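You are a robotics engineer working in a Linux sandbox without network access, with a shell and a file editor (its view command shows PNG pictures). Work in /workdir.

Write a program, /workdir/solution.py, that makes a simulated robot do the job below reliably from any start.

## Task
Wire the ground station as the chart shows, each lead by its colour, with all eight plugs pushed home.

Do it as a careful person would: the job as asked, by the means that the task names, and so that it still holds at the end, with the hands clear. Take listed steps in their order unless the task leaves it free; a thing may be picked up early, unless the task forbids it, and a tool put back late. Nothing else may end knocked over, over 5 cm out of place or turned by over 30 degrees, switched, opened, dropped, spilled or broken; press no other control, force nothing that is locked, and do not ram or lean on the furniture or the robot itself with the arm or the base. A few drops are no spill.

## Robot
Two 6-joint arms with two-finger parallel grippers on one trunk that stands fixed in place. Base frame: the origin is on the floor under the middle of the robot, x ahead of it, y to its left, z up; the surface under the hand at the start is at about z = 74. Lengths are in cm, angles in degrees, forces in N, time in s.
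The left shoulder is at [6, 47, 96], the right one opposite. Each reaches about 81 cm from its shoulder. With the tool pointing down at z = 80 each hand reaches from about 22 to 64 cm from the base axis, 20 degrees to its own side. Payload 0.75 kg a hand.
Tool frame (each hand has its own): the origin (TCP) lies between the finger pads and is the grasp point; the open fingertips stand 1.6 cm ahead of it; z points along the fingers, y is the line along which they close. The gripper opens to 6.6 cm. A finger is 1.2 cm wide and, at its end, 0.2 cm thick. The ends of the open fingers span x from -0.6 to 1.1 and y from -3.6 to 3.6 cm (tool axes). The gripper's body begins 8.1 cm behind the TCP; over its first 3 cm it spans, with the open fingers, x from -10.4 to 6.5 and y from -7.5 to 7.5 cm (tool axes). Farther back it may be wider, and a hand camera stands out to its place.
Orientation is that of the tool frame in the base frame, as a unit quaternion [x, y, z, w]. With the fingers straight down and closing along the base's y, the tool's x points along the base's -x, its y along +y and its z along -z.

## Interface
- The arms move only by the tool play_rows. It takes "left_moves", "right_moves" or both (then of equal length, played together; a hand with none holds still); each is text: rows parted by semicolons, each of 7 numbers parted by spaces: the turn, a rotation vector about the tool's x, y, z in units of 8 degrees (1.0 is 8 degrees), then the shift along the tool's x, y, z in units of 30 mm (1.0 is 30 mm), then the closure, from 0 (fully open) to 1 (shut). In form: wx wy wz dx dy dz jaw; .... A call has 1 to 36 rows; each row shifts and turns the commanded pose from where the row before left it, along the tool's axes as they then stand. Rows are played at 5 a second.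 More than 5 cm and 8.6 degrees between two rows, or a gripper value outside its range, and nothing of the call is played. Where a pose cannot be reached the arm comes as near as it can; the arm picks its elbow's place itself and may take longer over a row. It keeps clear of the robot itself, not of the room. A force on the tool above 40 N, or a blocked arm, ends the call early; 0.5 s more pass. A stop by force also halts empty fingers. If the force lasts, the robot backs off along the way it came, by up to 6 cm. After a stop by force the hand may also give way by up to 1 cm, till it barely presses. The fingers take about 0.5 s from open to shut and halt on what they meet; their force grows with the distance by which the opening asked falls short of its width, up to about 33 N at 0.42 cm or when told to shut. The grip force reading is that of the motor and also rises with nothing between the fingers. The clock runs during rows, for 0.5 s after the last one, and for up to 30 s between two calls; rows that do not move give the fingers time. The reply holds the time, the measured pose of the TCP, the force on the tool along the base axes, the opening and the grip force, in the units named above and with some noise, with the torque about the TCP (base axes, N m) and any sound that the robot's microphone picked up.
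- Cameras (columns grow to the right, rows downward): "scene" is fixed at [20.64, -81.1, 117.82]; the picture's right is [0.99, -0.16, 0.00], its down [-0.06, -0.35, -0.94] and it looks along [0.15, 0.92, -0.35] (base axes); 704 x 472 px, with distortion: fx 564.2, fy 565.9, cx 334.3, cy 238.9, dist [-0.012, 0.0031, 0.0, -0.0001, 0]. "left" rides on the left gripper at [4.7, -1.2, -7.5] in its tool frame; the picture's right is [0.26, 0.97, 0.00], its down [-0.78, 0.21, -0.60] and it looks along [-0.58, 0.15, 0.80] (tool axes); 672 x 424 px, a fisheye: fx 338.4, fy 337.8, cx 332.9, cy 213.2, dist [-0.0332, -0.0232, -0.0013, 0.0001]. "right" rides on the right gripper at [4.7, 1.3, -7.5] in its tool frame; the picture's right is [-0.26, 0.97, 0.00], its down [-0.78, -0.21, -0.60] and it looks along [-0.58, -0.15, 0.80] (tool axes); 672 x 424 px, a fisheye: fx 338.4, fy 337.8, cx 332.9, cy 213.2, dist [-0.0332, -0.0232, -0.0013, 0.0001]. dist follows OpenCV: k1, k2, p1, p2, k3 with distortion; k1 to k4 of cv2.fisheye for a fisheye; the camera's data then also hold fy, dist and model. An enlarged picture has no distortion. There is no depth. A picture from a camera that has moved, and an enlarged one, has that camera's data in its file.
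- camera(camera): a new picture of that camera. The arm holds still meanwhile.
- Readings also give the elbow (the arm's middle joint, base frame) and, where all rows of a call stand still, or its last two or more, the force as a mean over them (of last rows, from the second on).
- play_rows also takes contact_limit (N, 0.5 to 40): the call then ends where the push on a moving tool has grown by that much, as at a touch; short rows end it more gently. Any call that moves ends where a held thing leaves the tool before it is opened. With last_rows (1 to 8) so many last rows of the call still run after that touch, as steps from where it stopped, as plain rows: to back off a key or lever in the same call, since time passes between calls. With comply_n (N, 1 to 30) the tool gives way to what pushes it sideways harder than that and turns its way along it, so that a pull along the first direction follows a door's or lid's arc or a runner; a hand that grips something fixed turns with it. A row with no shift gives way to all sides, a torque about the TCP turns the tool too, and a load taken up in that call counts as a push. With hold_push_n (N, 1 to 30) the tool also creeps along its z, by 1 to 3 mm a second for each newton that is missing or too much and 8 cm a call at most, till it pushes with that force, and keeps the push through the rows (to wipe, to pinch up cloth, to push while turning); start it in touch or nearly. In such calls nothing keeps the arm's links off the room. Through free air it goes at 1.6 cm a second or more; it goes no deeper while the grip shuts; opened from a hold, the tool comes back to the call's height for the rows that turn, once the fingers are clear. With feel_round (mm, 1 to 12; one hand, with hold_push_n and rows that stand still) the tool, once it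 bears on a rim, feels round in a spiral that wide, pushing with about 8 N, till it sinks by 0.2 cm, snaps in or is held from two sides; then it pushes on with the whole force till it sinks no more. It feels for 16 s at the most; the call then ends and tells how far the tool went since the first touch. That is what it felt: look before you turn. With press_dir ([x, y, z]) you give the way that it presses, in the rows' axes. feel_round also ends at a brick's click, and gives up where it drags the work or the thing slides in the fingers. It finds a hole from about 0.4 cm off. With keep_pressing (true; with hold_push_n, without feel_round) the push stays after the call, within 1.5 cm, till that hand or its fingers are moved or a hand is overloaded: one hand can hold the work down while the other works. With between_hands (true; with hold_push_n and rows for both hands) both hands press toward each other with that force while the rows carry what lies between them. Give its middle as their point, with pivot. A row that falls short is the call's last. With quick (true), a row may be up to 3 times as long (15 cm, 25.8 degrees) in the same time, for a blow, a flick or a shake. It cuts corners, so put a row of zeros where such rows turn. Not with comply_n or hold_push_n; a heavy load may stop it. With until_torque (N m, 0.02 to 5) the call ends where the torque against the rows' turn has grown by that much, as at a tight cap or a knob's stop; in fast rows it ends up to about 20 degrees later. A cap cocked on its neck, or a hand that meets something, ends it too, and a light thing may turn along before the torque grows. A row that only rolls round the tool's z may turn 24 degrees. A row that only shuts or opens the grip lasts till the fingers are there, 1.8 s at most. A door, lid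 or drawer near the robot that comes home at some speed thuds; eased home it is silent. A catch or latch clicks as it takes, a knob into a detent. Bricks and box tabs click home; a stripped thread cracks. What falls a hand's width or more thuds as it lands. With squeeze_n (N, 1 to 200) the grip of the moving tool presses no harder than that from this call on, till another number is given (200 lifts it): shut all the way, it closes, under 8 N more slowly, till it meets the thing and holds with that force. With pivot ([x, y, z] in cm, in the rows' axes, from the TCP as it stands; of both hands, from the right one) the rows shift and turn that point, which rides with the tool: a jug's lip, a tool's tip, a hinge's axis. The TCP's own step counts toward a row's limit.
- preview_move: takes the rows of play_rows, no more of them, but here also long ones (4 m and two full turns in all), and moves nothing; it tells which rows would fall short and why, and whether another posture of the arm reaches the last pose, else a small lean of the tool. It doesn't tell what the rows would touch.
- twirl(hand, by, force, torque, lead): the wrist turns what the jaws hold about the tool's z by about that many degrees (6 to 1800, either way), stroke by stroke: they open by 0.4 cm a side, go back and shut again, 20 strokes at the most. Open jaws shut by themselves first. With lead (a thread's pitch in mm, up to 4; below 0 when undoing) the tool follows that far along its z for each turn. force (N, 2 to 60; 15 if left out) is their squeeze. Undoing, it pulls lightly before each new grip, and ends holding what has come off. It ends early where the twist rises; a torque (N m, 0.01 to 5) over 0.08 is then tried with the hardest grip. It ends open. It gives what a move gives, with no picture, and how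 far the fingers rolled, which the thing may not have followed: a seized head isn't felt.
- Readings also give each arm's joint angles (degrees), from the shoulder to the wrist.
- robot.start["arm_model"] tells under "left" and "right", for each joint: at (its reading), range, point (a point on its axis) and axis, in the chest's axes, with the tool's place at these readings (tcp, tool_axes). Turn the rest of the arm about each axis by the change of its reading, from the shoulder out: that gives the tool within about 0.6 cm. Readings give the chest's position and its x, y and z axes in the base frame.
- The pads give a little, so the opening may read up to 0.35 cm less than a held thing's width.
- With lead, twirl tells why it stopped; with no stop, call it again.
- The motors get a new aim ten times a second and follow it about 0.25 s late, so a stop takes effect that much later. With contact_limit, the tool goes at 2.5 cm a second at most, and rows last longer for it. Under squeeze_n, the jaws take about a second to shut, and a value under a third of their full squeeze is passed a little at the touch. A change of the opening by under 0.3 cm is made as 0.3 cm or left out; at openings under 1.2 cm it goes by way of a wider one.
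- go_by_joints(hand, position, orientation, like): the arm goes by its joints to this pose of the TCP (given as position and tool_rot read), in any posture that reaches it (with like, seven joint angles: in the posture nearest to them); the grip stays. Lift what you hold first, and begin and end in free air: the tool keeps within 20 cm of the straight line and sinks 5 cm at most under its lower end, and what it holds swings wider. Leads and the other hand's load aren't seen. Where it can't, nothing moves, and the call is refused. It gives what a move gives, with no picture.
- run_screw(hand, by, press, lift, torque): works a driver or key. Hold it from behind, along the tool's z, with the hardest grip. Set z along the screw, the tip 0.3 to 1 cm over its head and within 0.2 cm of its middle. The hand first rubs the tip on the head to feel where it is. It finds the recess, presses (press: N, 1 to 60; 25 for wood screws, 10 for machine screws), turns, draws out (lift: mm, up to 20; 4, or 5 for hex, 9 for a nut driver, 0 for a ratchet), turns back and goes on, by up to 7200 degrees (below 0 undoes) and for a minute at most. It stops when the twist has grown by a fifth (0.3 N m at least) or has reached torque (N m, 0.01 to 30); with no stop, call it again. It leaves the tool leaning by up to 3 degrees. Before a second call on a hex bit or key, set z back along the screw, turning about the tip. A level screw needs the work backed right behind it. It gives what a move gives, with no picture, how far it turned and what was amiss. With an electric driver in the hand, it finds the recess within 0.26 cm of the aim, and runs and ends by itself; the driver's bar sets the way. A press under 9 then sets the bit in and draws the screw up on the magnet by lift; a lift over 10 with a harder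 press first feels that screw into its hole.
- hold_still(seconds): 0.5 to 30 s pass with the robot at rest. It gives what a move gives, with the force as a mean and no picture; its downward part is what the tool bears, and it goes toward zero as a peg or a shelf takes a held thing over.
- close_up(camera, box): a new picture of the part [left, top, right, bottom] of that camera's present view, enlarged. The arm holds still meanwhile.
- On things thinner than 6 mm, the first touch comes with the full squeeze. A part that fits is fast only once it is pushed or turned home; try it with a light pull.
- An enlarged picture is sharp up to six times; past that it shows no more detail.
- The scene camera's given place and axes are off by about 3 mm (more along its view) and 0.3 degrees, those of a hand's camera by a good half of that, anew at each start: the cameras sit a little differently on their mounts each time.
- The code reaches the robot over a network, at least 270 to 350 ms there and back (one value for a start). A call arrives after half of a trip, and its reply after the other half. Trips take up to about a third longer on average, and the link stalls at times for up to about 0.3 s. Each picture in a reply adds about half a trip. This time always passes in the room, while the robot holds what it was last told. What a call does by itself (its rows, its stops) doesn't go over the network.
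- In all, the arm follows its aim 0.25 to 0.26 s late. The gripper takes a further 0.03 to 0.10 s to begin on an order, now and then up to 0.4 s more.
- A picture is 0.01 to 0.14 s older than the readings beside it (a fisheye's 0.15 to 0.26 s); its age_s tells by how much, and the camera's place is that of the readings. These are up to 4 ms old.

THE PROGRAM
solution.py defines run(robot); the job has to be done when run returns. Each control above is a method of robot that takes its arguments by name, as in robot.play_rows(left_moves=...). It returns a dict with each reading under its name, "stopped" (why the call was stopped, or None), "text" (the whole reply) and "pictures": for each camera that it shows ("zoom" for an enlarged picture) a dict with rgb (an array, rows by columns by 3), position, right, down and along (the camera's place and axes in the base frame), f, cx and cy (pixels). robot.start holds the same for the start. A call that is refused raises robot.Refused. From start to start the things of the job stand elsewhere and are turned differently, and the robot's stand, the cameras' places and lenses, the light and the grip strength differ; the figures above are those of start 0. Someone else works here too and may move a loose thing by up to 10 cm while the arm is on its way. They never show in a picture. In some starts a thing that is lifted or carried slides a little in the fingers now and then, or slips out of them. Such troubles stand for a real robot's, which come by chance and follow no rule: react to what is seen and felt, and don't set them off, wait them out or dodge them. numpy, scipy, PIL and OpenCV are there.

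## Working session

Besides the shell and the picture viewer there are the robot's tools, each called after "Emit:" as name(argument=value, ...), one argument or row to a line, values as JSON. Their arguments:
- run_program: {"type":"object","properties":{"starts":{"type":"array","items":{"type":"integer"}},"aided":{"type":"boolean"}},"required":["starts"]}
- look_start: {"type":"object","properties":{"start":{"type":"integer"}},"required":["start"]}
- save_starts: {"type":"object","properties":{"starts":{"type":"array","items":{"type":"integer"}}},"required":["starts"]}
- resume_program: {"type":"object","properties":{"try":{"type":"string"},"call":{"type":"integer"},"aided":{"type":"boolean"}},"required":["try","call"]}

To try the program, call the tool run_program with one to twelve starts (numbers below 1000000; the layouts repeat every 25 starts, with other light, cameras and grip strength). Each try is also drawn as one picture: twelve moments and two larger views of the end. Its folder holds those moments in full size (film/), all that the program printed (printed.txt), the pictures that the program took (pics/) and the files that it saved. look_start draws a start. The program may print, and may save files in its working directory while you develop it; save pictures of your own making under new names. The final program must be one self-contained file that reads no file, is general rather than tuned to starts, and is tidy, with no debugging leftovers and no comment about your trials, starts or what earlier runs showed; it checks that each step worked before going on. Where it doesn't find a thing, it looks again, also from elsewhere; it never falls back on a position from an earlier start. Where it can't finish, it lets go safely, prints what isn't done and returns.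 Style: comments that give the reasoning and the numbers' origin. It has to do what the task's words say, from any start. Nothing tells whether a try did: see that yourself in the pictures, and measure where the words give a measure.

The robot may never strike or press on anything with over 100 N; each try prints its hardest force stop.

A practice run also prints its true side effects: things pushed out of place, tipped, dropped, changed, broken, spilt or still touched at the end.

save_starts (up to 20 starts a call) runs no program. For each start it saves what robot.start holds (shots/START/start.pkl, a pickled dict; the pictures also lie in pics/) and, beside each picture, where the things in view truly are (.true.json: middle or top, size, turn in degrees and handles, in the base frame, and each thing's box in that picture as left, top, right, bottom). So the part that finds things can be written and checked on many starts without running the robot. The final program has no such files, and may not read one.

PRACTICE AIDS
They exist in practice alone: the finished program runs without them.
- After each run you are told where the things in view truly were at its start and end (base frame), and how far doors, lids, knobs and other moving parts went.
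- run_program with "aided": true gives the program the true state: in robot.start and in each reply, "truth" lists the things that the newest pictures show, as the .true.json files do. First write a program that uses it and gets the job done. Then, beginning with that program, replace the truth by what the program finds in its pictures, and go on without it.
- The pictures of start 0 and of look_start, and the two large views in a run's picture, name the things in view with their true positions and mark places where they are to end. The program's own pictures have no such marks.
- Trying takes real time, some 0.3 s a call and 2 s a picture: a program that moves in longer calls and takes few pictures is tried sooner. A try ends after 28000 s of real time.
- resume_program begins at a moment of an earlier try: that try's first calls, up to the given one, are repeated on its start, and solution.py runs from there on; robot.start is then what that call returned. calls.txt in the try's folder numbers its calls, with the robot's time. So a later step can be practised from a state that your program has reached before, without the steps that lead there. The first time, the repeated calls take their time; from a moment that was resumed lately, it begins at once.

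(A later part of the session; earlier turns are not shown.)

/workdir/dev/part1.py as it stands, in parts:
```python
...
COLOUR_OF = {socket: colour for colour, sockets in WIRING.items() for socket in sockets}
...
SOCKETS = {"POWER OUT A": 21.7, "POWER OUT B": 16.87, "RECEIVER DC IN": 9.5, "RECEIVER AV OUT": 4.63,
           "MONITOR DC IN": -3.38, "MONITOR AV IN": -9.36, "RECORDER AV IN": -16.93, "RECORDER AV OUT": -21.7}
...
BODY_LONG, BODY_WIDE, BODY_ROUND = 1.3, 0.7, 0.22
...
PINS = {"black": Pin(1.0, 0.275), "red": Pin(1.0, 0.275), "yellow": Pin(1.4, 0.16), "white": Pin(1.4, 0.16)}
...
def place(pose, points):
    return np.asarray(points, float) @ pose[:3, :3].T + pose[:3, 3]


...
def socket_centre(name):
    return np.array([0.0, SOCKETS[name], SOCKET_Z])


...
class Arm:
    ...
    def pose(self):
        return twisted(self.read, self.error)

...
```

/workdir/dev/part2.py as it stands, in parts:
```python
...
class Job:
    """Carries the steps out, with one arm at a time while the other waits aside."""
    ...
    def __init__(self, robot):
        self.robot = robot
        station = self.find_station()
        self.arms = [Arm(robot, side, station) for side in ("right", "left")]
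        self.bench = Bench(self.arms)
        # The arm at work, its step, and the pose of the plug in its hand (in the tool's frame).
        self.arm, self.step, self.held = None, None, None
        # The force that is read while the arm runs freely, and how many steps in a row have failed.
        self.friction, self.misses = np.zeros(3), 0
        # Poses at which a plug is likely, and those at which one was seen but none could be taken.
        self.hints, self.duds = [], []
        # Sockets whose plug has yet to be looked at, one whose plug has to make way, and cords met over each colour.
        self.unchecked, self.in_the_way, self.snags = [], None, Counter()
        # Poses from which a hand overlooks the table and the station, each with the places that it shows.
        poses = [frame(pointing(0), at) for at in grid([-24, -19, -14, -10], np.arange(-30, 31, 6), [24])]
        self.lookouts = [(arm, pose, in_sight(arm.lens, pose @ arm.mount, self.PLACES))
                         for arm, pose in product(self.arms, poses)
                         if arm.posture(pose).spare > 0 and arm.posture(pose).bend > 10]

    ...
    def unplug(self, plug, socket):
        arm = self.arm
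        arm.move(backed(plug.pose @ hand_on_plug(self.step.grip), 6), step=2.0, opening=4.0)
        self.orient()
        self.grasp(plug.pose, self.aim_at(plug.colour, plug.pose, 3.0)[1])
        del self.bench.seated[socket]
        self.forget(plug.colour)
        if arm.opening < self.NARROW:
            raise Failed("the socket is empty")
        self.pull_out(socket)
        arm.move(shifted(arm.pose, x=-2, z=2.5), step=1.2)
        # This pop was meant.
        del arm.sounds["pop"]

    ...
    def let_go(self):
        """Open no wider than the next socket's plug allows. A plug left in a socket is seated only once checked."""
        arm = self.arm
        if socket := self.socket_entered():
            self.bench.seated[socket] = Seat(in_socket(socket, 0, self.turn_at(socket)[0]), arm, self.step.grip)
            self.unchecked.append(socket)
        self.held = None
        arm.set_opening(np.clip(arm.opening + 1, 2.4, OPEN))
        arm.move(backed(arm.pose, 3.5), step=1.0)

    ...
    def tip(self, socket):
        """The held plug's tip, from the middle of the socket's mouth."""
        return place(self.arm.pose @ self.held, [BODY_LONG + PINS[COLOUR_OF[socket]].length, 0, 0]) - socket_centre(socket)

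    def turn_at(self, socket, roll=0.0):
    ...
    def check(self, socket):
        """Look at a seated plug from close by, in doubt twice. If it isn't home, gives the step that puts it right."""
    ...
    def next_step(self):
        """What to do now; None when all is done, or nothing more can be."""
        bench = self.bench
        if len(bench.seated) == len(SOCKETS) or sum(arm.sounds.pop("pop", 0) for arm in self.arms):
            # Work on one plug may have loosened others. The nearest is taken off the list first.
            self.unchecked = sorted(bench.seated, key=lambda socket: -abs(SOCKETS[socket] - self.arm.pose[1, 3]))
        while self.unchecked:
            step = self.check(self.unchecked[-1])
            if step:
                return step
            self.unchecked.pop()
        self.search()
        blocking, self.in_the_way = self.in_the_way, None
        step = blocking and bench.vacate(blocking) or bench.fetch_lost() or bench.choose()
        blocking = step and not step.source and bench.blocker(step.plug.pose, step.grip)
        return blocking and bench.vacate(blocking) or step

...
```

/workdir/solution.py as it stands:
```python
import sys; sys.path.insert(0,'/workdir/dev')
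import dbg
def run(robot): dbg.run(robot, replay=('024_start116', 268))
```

```bash
cd /workdir; cat dev/dbg.py; cat dev/mock.py; cat dev/build.py; cat dev/wrapper.py; cat dev/story.sh
```

```text
"""Development wrapper: logs views and fits of core."""
import sys,os,pickle,builtins,traceback
import numpy as np,cv2
np.set_printoptions(precision=2,suppress=True,linewidth=250)
def load():
    src=''.join(open('/workdir/dev/'+f+os.environ.get('VER','')+'.py').read() for f in('part1','part2'))
    open('/workdir/dev/core.py','w').write(src) if os.access('/workdir/dev/core.py',os.W_OK) else None
    import types
    m=types.ModuleType('core');m.CALLS=[0];m.note=lambda *a:None
    import linecache;linecache.cache['core']=(len(src),None,src.splitlines(True),'core')
    exec(compile(src,'core','exec'),m.__dict__);return m
def overlay(v,lasts):
    im=np.clip(v.rgb[...,::-1],0,255).astype(np.uint8).copy()
    for f,m,c,px,*_ in lasts:
        for b,g in zip(px,m):cv2.circle(im,tuple((b*16).astype(int)),16,(0,255,0) if g else (255,0,255),-1,cv2.LINE_AA,4)
    return np.ascontiguousarray(im[::-1,::-1])
def slim(r):
    r=dict(r)
    if r.get('pictures'):
        r['pictures']={k:{**p,'rgb':cv2.imencode('.png',p['rgb'],[cv2.IMWRITE_PNG_COMPRESSION,1])[1]} for k,p in r['pictures'].items()}
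    return r
def fat(r):
    for p in (r.get('pictures') or {}).values():p['rgb']=cv2.imdecode(p['rgb'],1)
    return r
class Spy:
    def __init__(s,robot,m,replay):
        s.r=robot;s.m=m;s.Refused=robot.Refused;s.t=0;s.pic=None;s.truth=None;s.upto=0;s.tape=open('tape.pkl','wb')
        if replay:
            s.old=open('/workdir/runs/'+replay[0]+'/tape.pkl','rb');s.upto=replay[1];s.start=fat(pickle.load(s.old))
        else:s.start=robot.start
        pickle.dump(slim(s.start),s.tape);m.LIVE=lambda:m.CALLS[0]>=s.upto
    def __getattr__(s,n):
        def g(**k):
            if s.m.CALLS[0]<s.upto:
                r=fat(pickle.load(s.old));assert r['call'][0]==n,(r['call'],n)
            else:r=getattr(s.r,n)(**k)
            pickle.dump({**slim(r),'call':(n,k)},s.tape);s.tape.flush()
            s.m.CALLS[0]+=1;s.t=r.get('t',s.t)
            if r.get('pictures'):s.pic=list(r['pictures'].values())[0];s.truth=r.get('truth')
            extra=[l for l in r.get('text','').splitlines() if not l.startswith(('left','right','chest','t:','stops so far'))] if n in('play_rows','go_by_joints') else []
            if extra:s.m.note('TEXT',' | '.join(extra)[:300])
            return r
        return g
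def run(robot,entry=None,keep=True,replay=None):
    m=load();log=[];spy=Spy(robot,m,replay);out=open('log.txt','w');os.makedirs('ov',exist_ok=True);os.makedirs('raw',exist_ok=True)
    def note(*a):
        if m.LIVE():print(f'[{m.CALLS[0]}]',*a,file=out,flush=True)
    m.note=note
    look=m.Arm.look;fo=m.fit_outline
    def look2(arm,*a,**k):
        v=look(arm,*a,**k);v.n=m.CALLS[0];v.lasts=[]
        cv2.imwrite(f'ov/{v.n:03d}.jpg',overlay(v,[]))
        if keep:
            p=dict(spy.pic);p['rgb']=cv2.imencode('.jpg',p['rgb'],[1,97,cv2.IMWRITE_JPEG_SAMPLING_FACTOR,cv2.IMWRITE_JPEG_SAMPLING_FACTOR_444])[1]
            v.rec=dict(pic=p,blockers=list(v.blockers),camera=arm.camera,pose=arm.pose,read=arm.read,base=arm.base,side=arm.side,joints=arm.joints,mount=arm.mount,opening=arm.opening,truth=spy.truth,fits=[])
            pickle.dump(v.rec,open(f'raw/{v.n:03d}.pkl','wb'))
        return v
    lasts={}
    def show(view,last):
        if isinstance(last,m.Fit):last=lasts[id(last)]
        if hasattr(view,'n'):
            view.lasts.append(last);cv2.imwrite(f'ov/{view.n:03d}.jpg',overlay(view,view.lasts))
    m.SHOW=show
    def fo2(view,prior,outline,spread,reaches,*a,**k):
        fo2.last=(np.zeros((0,2)),[],[],[],[],np.zeros(6))
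        r=fo(view,prior,outline,spread,reaches,*a,**k)
        caller=sys._getframe(1).f_code.co_name
        lasts[id(r)]=fo2.last
        if caller in('fit_station','sight') and hasattr(view,'rec'):
            view.rec['fits'].append(dict(prior=prior,pose=r.pose,shares=r.shares,doubt=spread,step=r.step,reaches=reaches,caller=caller));pickle.dump(view.rec,open(f'raw/{view.n:03d}.pkl','wb'))
        return r
    fs=m.fit_station
    def fs2(view,*a):
        r=fs(view,*a);show(view,r);return r
    m.fit_station=fs2
    fp=m.Job.fit_plug
    def fp2(job,view,colour,prior,doubt,*a,**k):
        both=fp(job,view,colour,prior,doubt,*a,**k);r=both[0]
        if hasattr(view,'rec'):
            view.rec['fits'].append(dict(prior=prior,pose=r.pose,shares=r.shares,doubt=doubt,step=r.step,colour=colour,caller='plug '+sys._getframe(1).f_code.co_name));pickle.dump(view.rec,open(f'raw/{view.n:03d}.pkl','wb'))
        return both
    m.Job.fit_plug=fp2
    m.Arm.look=look2;m.fit_outline=fo2
    try:(entry or (lambda m,r:m.run(r)))(m,spy)
    except Exception:
        note(traceback.format_exc());print('CRASH')
"""kinematic mock with stale pictures and random troubles: catches plain errors"""
import sys,os,pickle,json,random;sys.path.insert(0,'/workdir/dev')
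import dbg,numpy as np,cv2
from scipy.spatial.transform import Rotation
n=int(sys.argv[1]);trouble=float(sys.argv[2]);random.seed(n)
os.makedirs(f'/tmp/mock{n}',exist_ok=True);os.chdir(f'/tmp/mock{n}')
class R:
    class Refused(Exception):pass
    def __init__(s):
        s.start=pickle.load(open(f'/workdir/shots/{n}/start.pkl','rb'));s.now={k:v for k,v in s.start.items() if k not in('pictures','arm_model')};s.job=None;s.push=0
    def reply(s,**k):return {**s.now,'stopped':None,'text':'','pictures':{},**k}
    def play_rows(s,**k):
        (name,text),=k.items();h=name.split('_')[0];m=s.m
        P=m.frame(Rotation.from_quat(s.now[h+'_tool_rot']).as_matrix(),s.now[h+'_position'])
        s.before=P;P=getattr(s,h,P)
        for row in text.split(';'):
            r=np.array(row.split(),float);assert np.linalg.norm(r[:3])*8<8.6 and np.linalg.norm(r[3:6])*3<5 and 0<=r[6]<=1,r
            P=P@m.frame(m.rotation(r[:3]*8),r[3:6]*3)
        arm=[a for a in s.job.arms if a.side==h][0];setattr(s,h,P)
        j=arm.solve(arm.base@P,arm.joints);P=m.inverse(arm.base)@m.twisted(arm.base@P,-arm.forward(j)[1][:,:3]@arm.lag)
        s.now.update({h+'_tool_rot':Rotation.from_matrix(P[:3,:3]).as_quat(),h+'_position':P[:3,3],h+'_joint angles':list(j),h+'_width':max(1.28,6.6*(1-r[6]))})
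        caller=[f.name for f in __import__('traceback').extract_stack()]
        if 'push' in caller and 'strain' in caller:
            Q=m.inverse(arm.base)@m.shifted(arm.base@s.before,x=0.3);s.now.update({h+'_tool_rot':Rotation.from_matrix(Q[:3,:3]).as_quat(),h+'_position':Q[:3,3]})
            if random.random()<0.3:return s.reply(heard='snap')
        if random.random()<trouble/10:setattr(s,h,P);return s.reply(stopped='mock stop',heard='pop')
        return s.reply()
    def camera(s,camera):return s.reply(pictures={camera:s.start['pictures'][camera]})
    def close_up(s,camera,box):return s.reply(pictures={'zoom':s.start['pictures'][camera]})
    def go_by_joints(s,**k):raise s.Refused('mock')
r=R()
def entry(m,spy):
    r.m=m;init=m.Job.__init__;sp=m.Job.spot_plugs;fp=m.Job.fit_plug;co=m.Job.carry_out;ca=m.Job.cord_across;world=[]
    def init2(job,robot):
        init(job,robot);r.job=job
        T=[t for t in json.load(open(f'/workdir/shots/{n}/pics/000_scene.true.json'))['things'] if 'plug' in t['name']]
        for t,c in zip(T,['red']*2+['black']*2+['yellow']*2+['white']*2):
            P=job.arms[0].base@m.frame(m.turned('z',t['yaw']+90),t['centre']);world.append(m.Plug(c,m.lying(*P[:2,3],m.heading(P)),1))
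    def sp2(job):
        sp(job);job.bench.loose=[]
        for c in m.WIRING:job.bench.loose+=[p._replace() for p in world if p.colour==c][:len(job.bench.free_sockets(c))]
        if trouble and len(job.bench.seated)>=3 and not job.bench.hoists:job.bench.loose=job.bench.loose[1:]
    def fp2(job,view,colour,prior,doubt,*a,**k):
        f,_=fp(job,view,colour,prior,doubt);return f._replace(pose=prior,step=np.eye(6)[0]*(-0.6 if random.random()<trouble else 0)),0.9
    def co2(job,step):
        co(job,step)
        if not step.source:
            p=min([p for p in world if p.colour==step.plug.colour],key=lambda p:m.apart(p.pose,step.plug.pose));world[:]=[q for q in world if q is not p]+[p]
        else:p=[p for p in world if p.colour==step.plug.colour][-1]
        if step.spot is not None:world[:]=[p._replace(pose=step.spot)]+[q for q in world if q is not p]
    def ca2(job,*a):
        ca(job,*a);return random.choice(list(job.bench.seated)) if job.bench.seated and random.random()<trouble else None
    m.Job.__init__,m.Job.spot_plugs,m.Job.fit_plug,m.Job.carry_out,m.Job.cord_across=init2,sp2,fp2,co2,ca2
    m.Arm.learn=lambda a,f:setattr(a,'oriented',True);si=m.Job.sight
    m.Job.sight=lambda j,s:(si(j,s),setattr(j.arm,'oriented',True),random.random()>2*trouble)[2]
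    m.run(spy)
dbg.run(r,entry,keep=True)
os.system('grep -E "=====|FAILED|END|HOIST" log.txt | cut -c1-100|tail -%s; grep -A40 Traceback log.txt | tail -12'%(sys.argv[3] if sys.argv[3:] else 3))
"""Concatenate part1+part2, strip the development lines; writes dev/final.py"""
import re,ast,sys,os
src=''.join(open('/workdir/dev/'+f+os.environ.get('VER','')+'.py').read() for f in('part1','part2'))
out=[]
for l in src.splitlines():
    s=l.strip()
    if s.startswith(('note(','SHOW(','fit_outline.last')) or s.endswith('#DEV'):
        if out[-1].strip()=='except Failed as reason:':
            pass
        continue
    out.append(l)
txt='\n'.join(out)+'\n'
# unused exception names
lines=txt.splitlines()
for i,l in enumerate(lines):
    if l.strip()=='except Failed as reason:':
        ind=len(l)-len(l.lstrip());body=[]
        for k in lines[i+1:]:
            if k.strip() and len(k)-len(k.lstrip())<=ind:break
            body.append(k)
        if not any('reason' in b for b in body):lines[i]=l.replace(' as reason','')
        if not any(b.strip() for b in body):lines[i]+='\n'+' '*(ind+4)+'continue'
txt='\n'.join(lines)+'\n'
ast.parse(txt)
open('/workdir/dev/final.py','w').write(txt)
print(len(txt.splitlines()),'lines; longest',max(map(len,txt.splitlines())))
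import sys; sys.path.insert(0,'/workdir/dev')
import dbg
def run(robot): dbg.run(robot)
#!/bin/bash
grep -E "=====|FAILED|SNAG|HOIST|RETRY|END|UNWIND|Error|heard: (pop|thud)|stopped" /workdir/runs/$1/log.txt | sed -E 's/===== //; s/  +/ /g; s/FAILED the /F:/; s/RECEIVER/RX/; s/RECORDER/REC/; s/MONITOR/MON/; s/POWER OUT/P/; s/right /R/; s/left /L/; s/TEXT //; s/heard: //; s/stopped in row.*(force|blocked).*/STOP \1/; s/plug is not where it was seen/moved/; s/plug had to be drawn clear first/drag/; s/(0\.[0-9][0-9])[0-9]*/\1/g; s/([0-9]\.[0-9][0-9])[0-9]+/\1/g' | cut -c1-60 | tr '\n' ';'; echo
```

```bash
cd /workdir; cp dev/part1.py dev/part1_v10.py; cp dev/part2.py dev/part2_v10.py
python - <<'E'
import re
p='dev/part2.py';s=open(p).read()
def rep(a,b):
    global s
    assert s.count(a)==1,(s.count(a),a)
    s=s.replace(a,b)
rep('''        return place(self.arm.pose @ self.held, [BODY_LONG + PINS[COLOUR_OF[socket]].length, 0, 0]) - socket_centre(socket)
''','''        length = BODY_LONG + PINS[COLOUR_OF[socket]].length
        return place(self.arm.pose @ self.held, [length, 0, 0]) - socket_centre(socket)
''')
rep("self.unchecked, self.in_the_way, self.snags = [], None, Counter()","self.unchecked, self.in_the_way, self.snags = set(), None, Counter()")
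rep("            self.unchecked.append(socket)\n","            self.unchecked.add(socket)\n")
rep("""        del self.bench.seated[socket]
        self.forget""","""        del self.bench.seated[socket]
        self.unchecked.discard(socket)
        self.forget""")
rep('''        if len(bench.seated) == len(SOCKETS) or sum(arm.sounds.pop("pop", 0) for arm in self.arms):
            # Work on one plug may have loosened others. The nearest is taken off the list first.
            self.unchecked = sorted(bench.seated, key=lambda socket: -abs(SOCKETS[socket] - self.arm.pose[1, 3]))
        while self.unchecked:
            step = self.check(self.unchecked[-1])
            if step:
                return step
            self.unchecked.pop()
''','''        # Work on one plug may have loosened others, so all are looked at again after a pop and at the end.
        if sum(arm.sounds.pop("pop", 0) for arm in self.arms) or len(bench.seated) == len(SOCKETS):
            self.unchecked = set(bench.seated)
        while self.unchecked:
            nearest = min(self.unchecked, key=lambda socket: abs(SOCKETS[socket] - self.arm.pose[1, 3]))
            if step := self.check(nearest):
                return step
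            self.unchecked.remove(nearest)
''')
open(p,'w').write(s)

p='dev/dbg.py';s=open(p).read()
rep("caller in('fit_station','sight')","caller in('fit_station','find_socket')")
rep('''    fp=m.Job.fit_plug
    def fp2(job,view,colour,prior,doubt,*a,**k):
        both=fp(job,view,colour,prior,doubt,*a,**k);r=both[0]''','''    fp=m.fit_plug
    def fp2(view,colour,prior,doubt,*a,**k):
        both=fp(view,colour,prior,doubt,*a,**k);r=both[0]''')
rep("    m.Job.fit_plug=fp2","    m.fit_plug=fp2")
open(p,'w').write(s)

p='dev/mock.py';s=open(p).read()
rep("fp=m.Job.fit_plug;","fp=m.fit_plug;")
rep('''    def fp2(job,view,colour,prior,doubt,*a,**k):
        f,_=fp(job,view,colour,prior,doubt)''','''    def fp2(view,colour,prior,doubt,*a,**k):
        f,_=fp(view,colour,prior,doubt)''')
rep("m.Job.__init__,m.Job.spot_plugs,m.Job.fit_plug,","m.Job.__init__,m.Job.spot_plugs,m.fit_plug,")
open(p,'w').write(s)
E
python dev/build.py; (time python dev/mock.py 1 0 14) 2>&1 > /tmp/m1.txt & python dev/mock.py 3 0.07 25; wait; cat /tmp/m1.txt
```

```text
1732 lines; longest 120

real	1m49.498s
user	1m44.712s
sys	0m1.874s
[3] ===== black [-10.69  20.41] left 15 POWER OUT A
[33] ===== black [-14.57  14.39] left 25 [-11.  27.]
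[47] ===== red [-6.65  8.52] left 25 POWER OUT B
[75] ===== red [-4.42  1.73] right 25 RECEIVER DC IN
[119] ===== red RECEIVER DC IN right 25 RECEIVER DC IN
[148] ===== yellow [ -5.56 -10.87] right 25 RECEIVER AV OUT
[186] ===== black POWER OUT A left 15 [-15.  21.]
[191] FAILED mock stop
[209] ===== white [-11.74 -16.  ] right 25 MONITOR AV IN
[239] ===== yellow [-6.29 -3.68] right 25 RECORDER AV IN
[270] ===== black [-11.  27.] left 25 MONITOR DC IN
[307] ===== yellow RECEIVER AV OUT right 25 RECEIVER AV OUT
[349] ===== black [-10.69  20.41] left 25 MONITOR DC IN
[376] ===== white [-13.51 -23.01] right 15 RECORDER AV OUT
[426] END 8
[3] ===== black [-8.79 14.66] left 15 [-15.   6.]
[27] ===== red [-6.23  7.24] left 25 POWER OUT B
[63] ===== red [-9.47  0.86] left 25 RECEIVER DC IN
[89] ===== yellow [ -8.55 -11.35] right 25 RECEIVER AV OUT
[126] ===== white [ -8.   -19.85] right 15 MONITOR AV IN
[151] ===== yellow [-6.7  -4.36] right 25 RECORDER AV IN
[174] ===== white [ -4.84 -26.27] right 15 RECORDER AV OUT
[199] ===== black [-15.   6.] right 15 MONITOR DC IN
[225] ===== black [-6.94 21.55] left 15 POWER OUT A
[276] END 8
```

```bash
cd /workdir; sed -n 556,580p dev/part1.py; python - <<'E'
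import ast,sys
src=open('/workdir/dev/final.py').read()
t=ast.parse(src)
# crude unused-name check
import collections
loads=collections.Counter();stores=collections.Counter()
for n in ast.walk(t):
    if isinstance(n,ast.Name):(loads if isinstance(n.ctx,ast.Load) else stores)[n.id]+=1
    elif isinstance(n,ast.Attribute):(loads if isinstance(n.ctx,ast.Load) else stores)[n.attr]+=1
    elif isinstance(n,(ast.FunctionDef,ast.ClassDef)):stores[n.name]+=1
    elif isinstance(n,ast.arg):stores[n.arg]+=1
    elif isinstance(n,ast.alias):stores[n.asname or n.name]+=1
print('never loaded:',[k for k in stores if not loads[k]])
import builtins
names={n.id for n in ast.walk(t) if isinstance(n,ast.Name) and isinstance(n.ctx,ast.Load)}
print('never stored:',[k for k in names if not stores[k] and not hasattr(builtins,k)])
# per-function unused locals
for f in ast.walk(t):
    if isinstance(f,ast.FunctionDef):
        st={n.id for n in ast.walk(f) if isinstance(n,ast.Name) and isinstance(n.ctx,ast.Store)}|{a.arg for a in f.args.args}
        ld={n.id for n in ast.walk(f) if isinstance(n,ast.Name) and isinstance(n.ctx,ast.Load)}
        u=st-ld-{'_','self'}
        if u:print(f.name,u)
E
```

```text
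        # Boot and cord count double, since they tell which way the plug points.
        inside = cv2.erode(plug, None) * (2.0 - masks["body"])
        bare = cv2.dilate(plug | masks["pin"], None) == 0
        outside = [bare & (masks[name] > 0) for name in zones]
        return (inside / inside.sum() - sum(0.5 * zone / max(zone.sum(), 1) for zone in outside)).astype(np.float32)

    def match(self, colour, patch, middle, yaw):
        """The score and pose of the best plug with this heading in a patch of likeness round the cell middle."""
        pose = lying(*(self.LOW + middle * self.CELL), yaw)
        scores = cv2.matchTemplate(patch, self.stencil(colour, pose, middle), cv2.TM_CCORR)
        pose = shifted(pose, *(np.array(np.unravel_index(scores.argmax(), scores.shape)) - self.PLAY) * self.CELL)
        # The stiff cord needs room behind the boot.
        return 0.0 if on_board(place(pose, [-3.5, 0, 0]), 0.3) else float(scores.max()), pose

    def plugs(self, colour):
        """The plugs of a colour as (score, pose), best first; a score of 1 is a perfect match."""
        like = likeness(self.rgb, colour).astype(np.float32)
        # Only patches wider than a cord are tried. A faint slope leaves one peak on each level ridge.
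        radius = cv2.distanceTransform(((like > 0.4) & self.seen).astype(np.uint8), cv2.DIST_L2, 5) * self.CELL
        radius = cv2.GaussianBlur(radius, (0, 0), 2) + np.linspace(0, 0.01, radius.size).reshape(radius.shape)
        peaks = np.argwhere((radius == maximum_filter(radius, 21)) & (radius > CORD + 0.15) & (radius < BODY_LONG))
        border = self.HALF + self.PLAY
        like = np.pad(np.where(self.seen, like, np.float32(0.3)), border, constant_values=0.3)
        finds = []
        for peak in peaks:
never loaded: ['__init__', '_']
never stored: ['reason', 'refusal']
```

```bash
cd /workdir; cp dev/part1.py dev/part1_v10.py; cp dev/part2.py dev/part2_v10.py; cp dev/wrapper.py solution.py; cat solution.py
```

```text
import sys; sys.path.insert(0,'/workdir/dev')
import dbg
def run(robot): dbg.run(robot)
```

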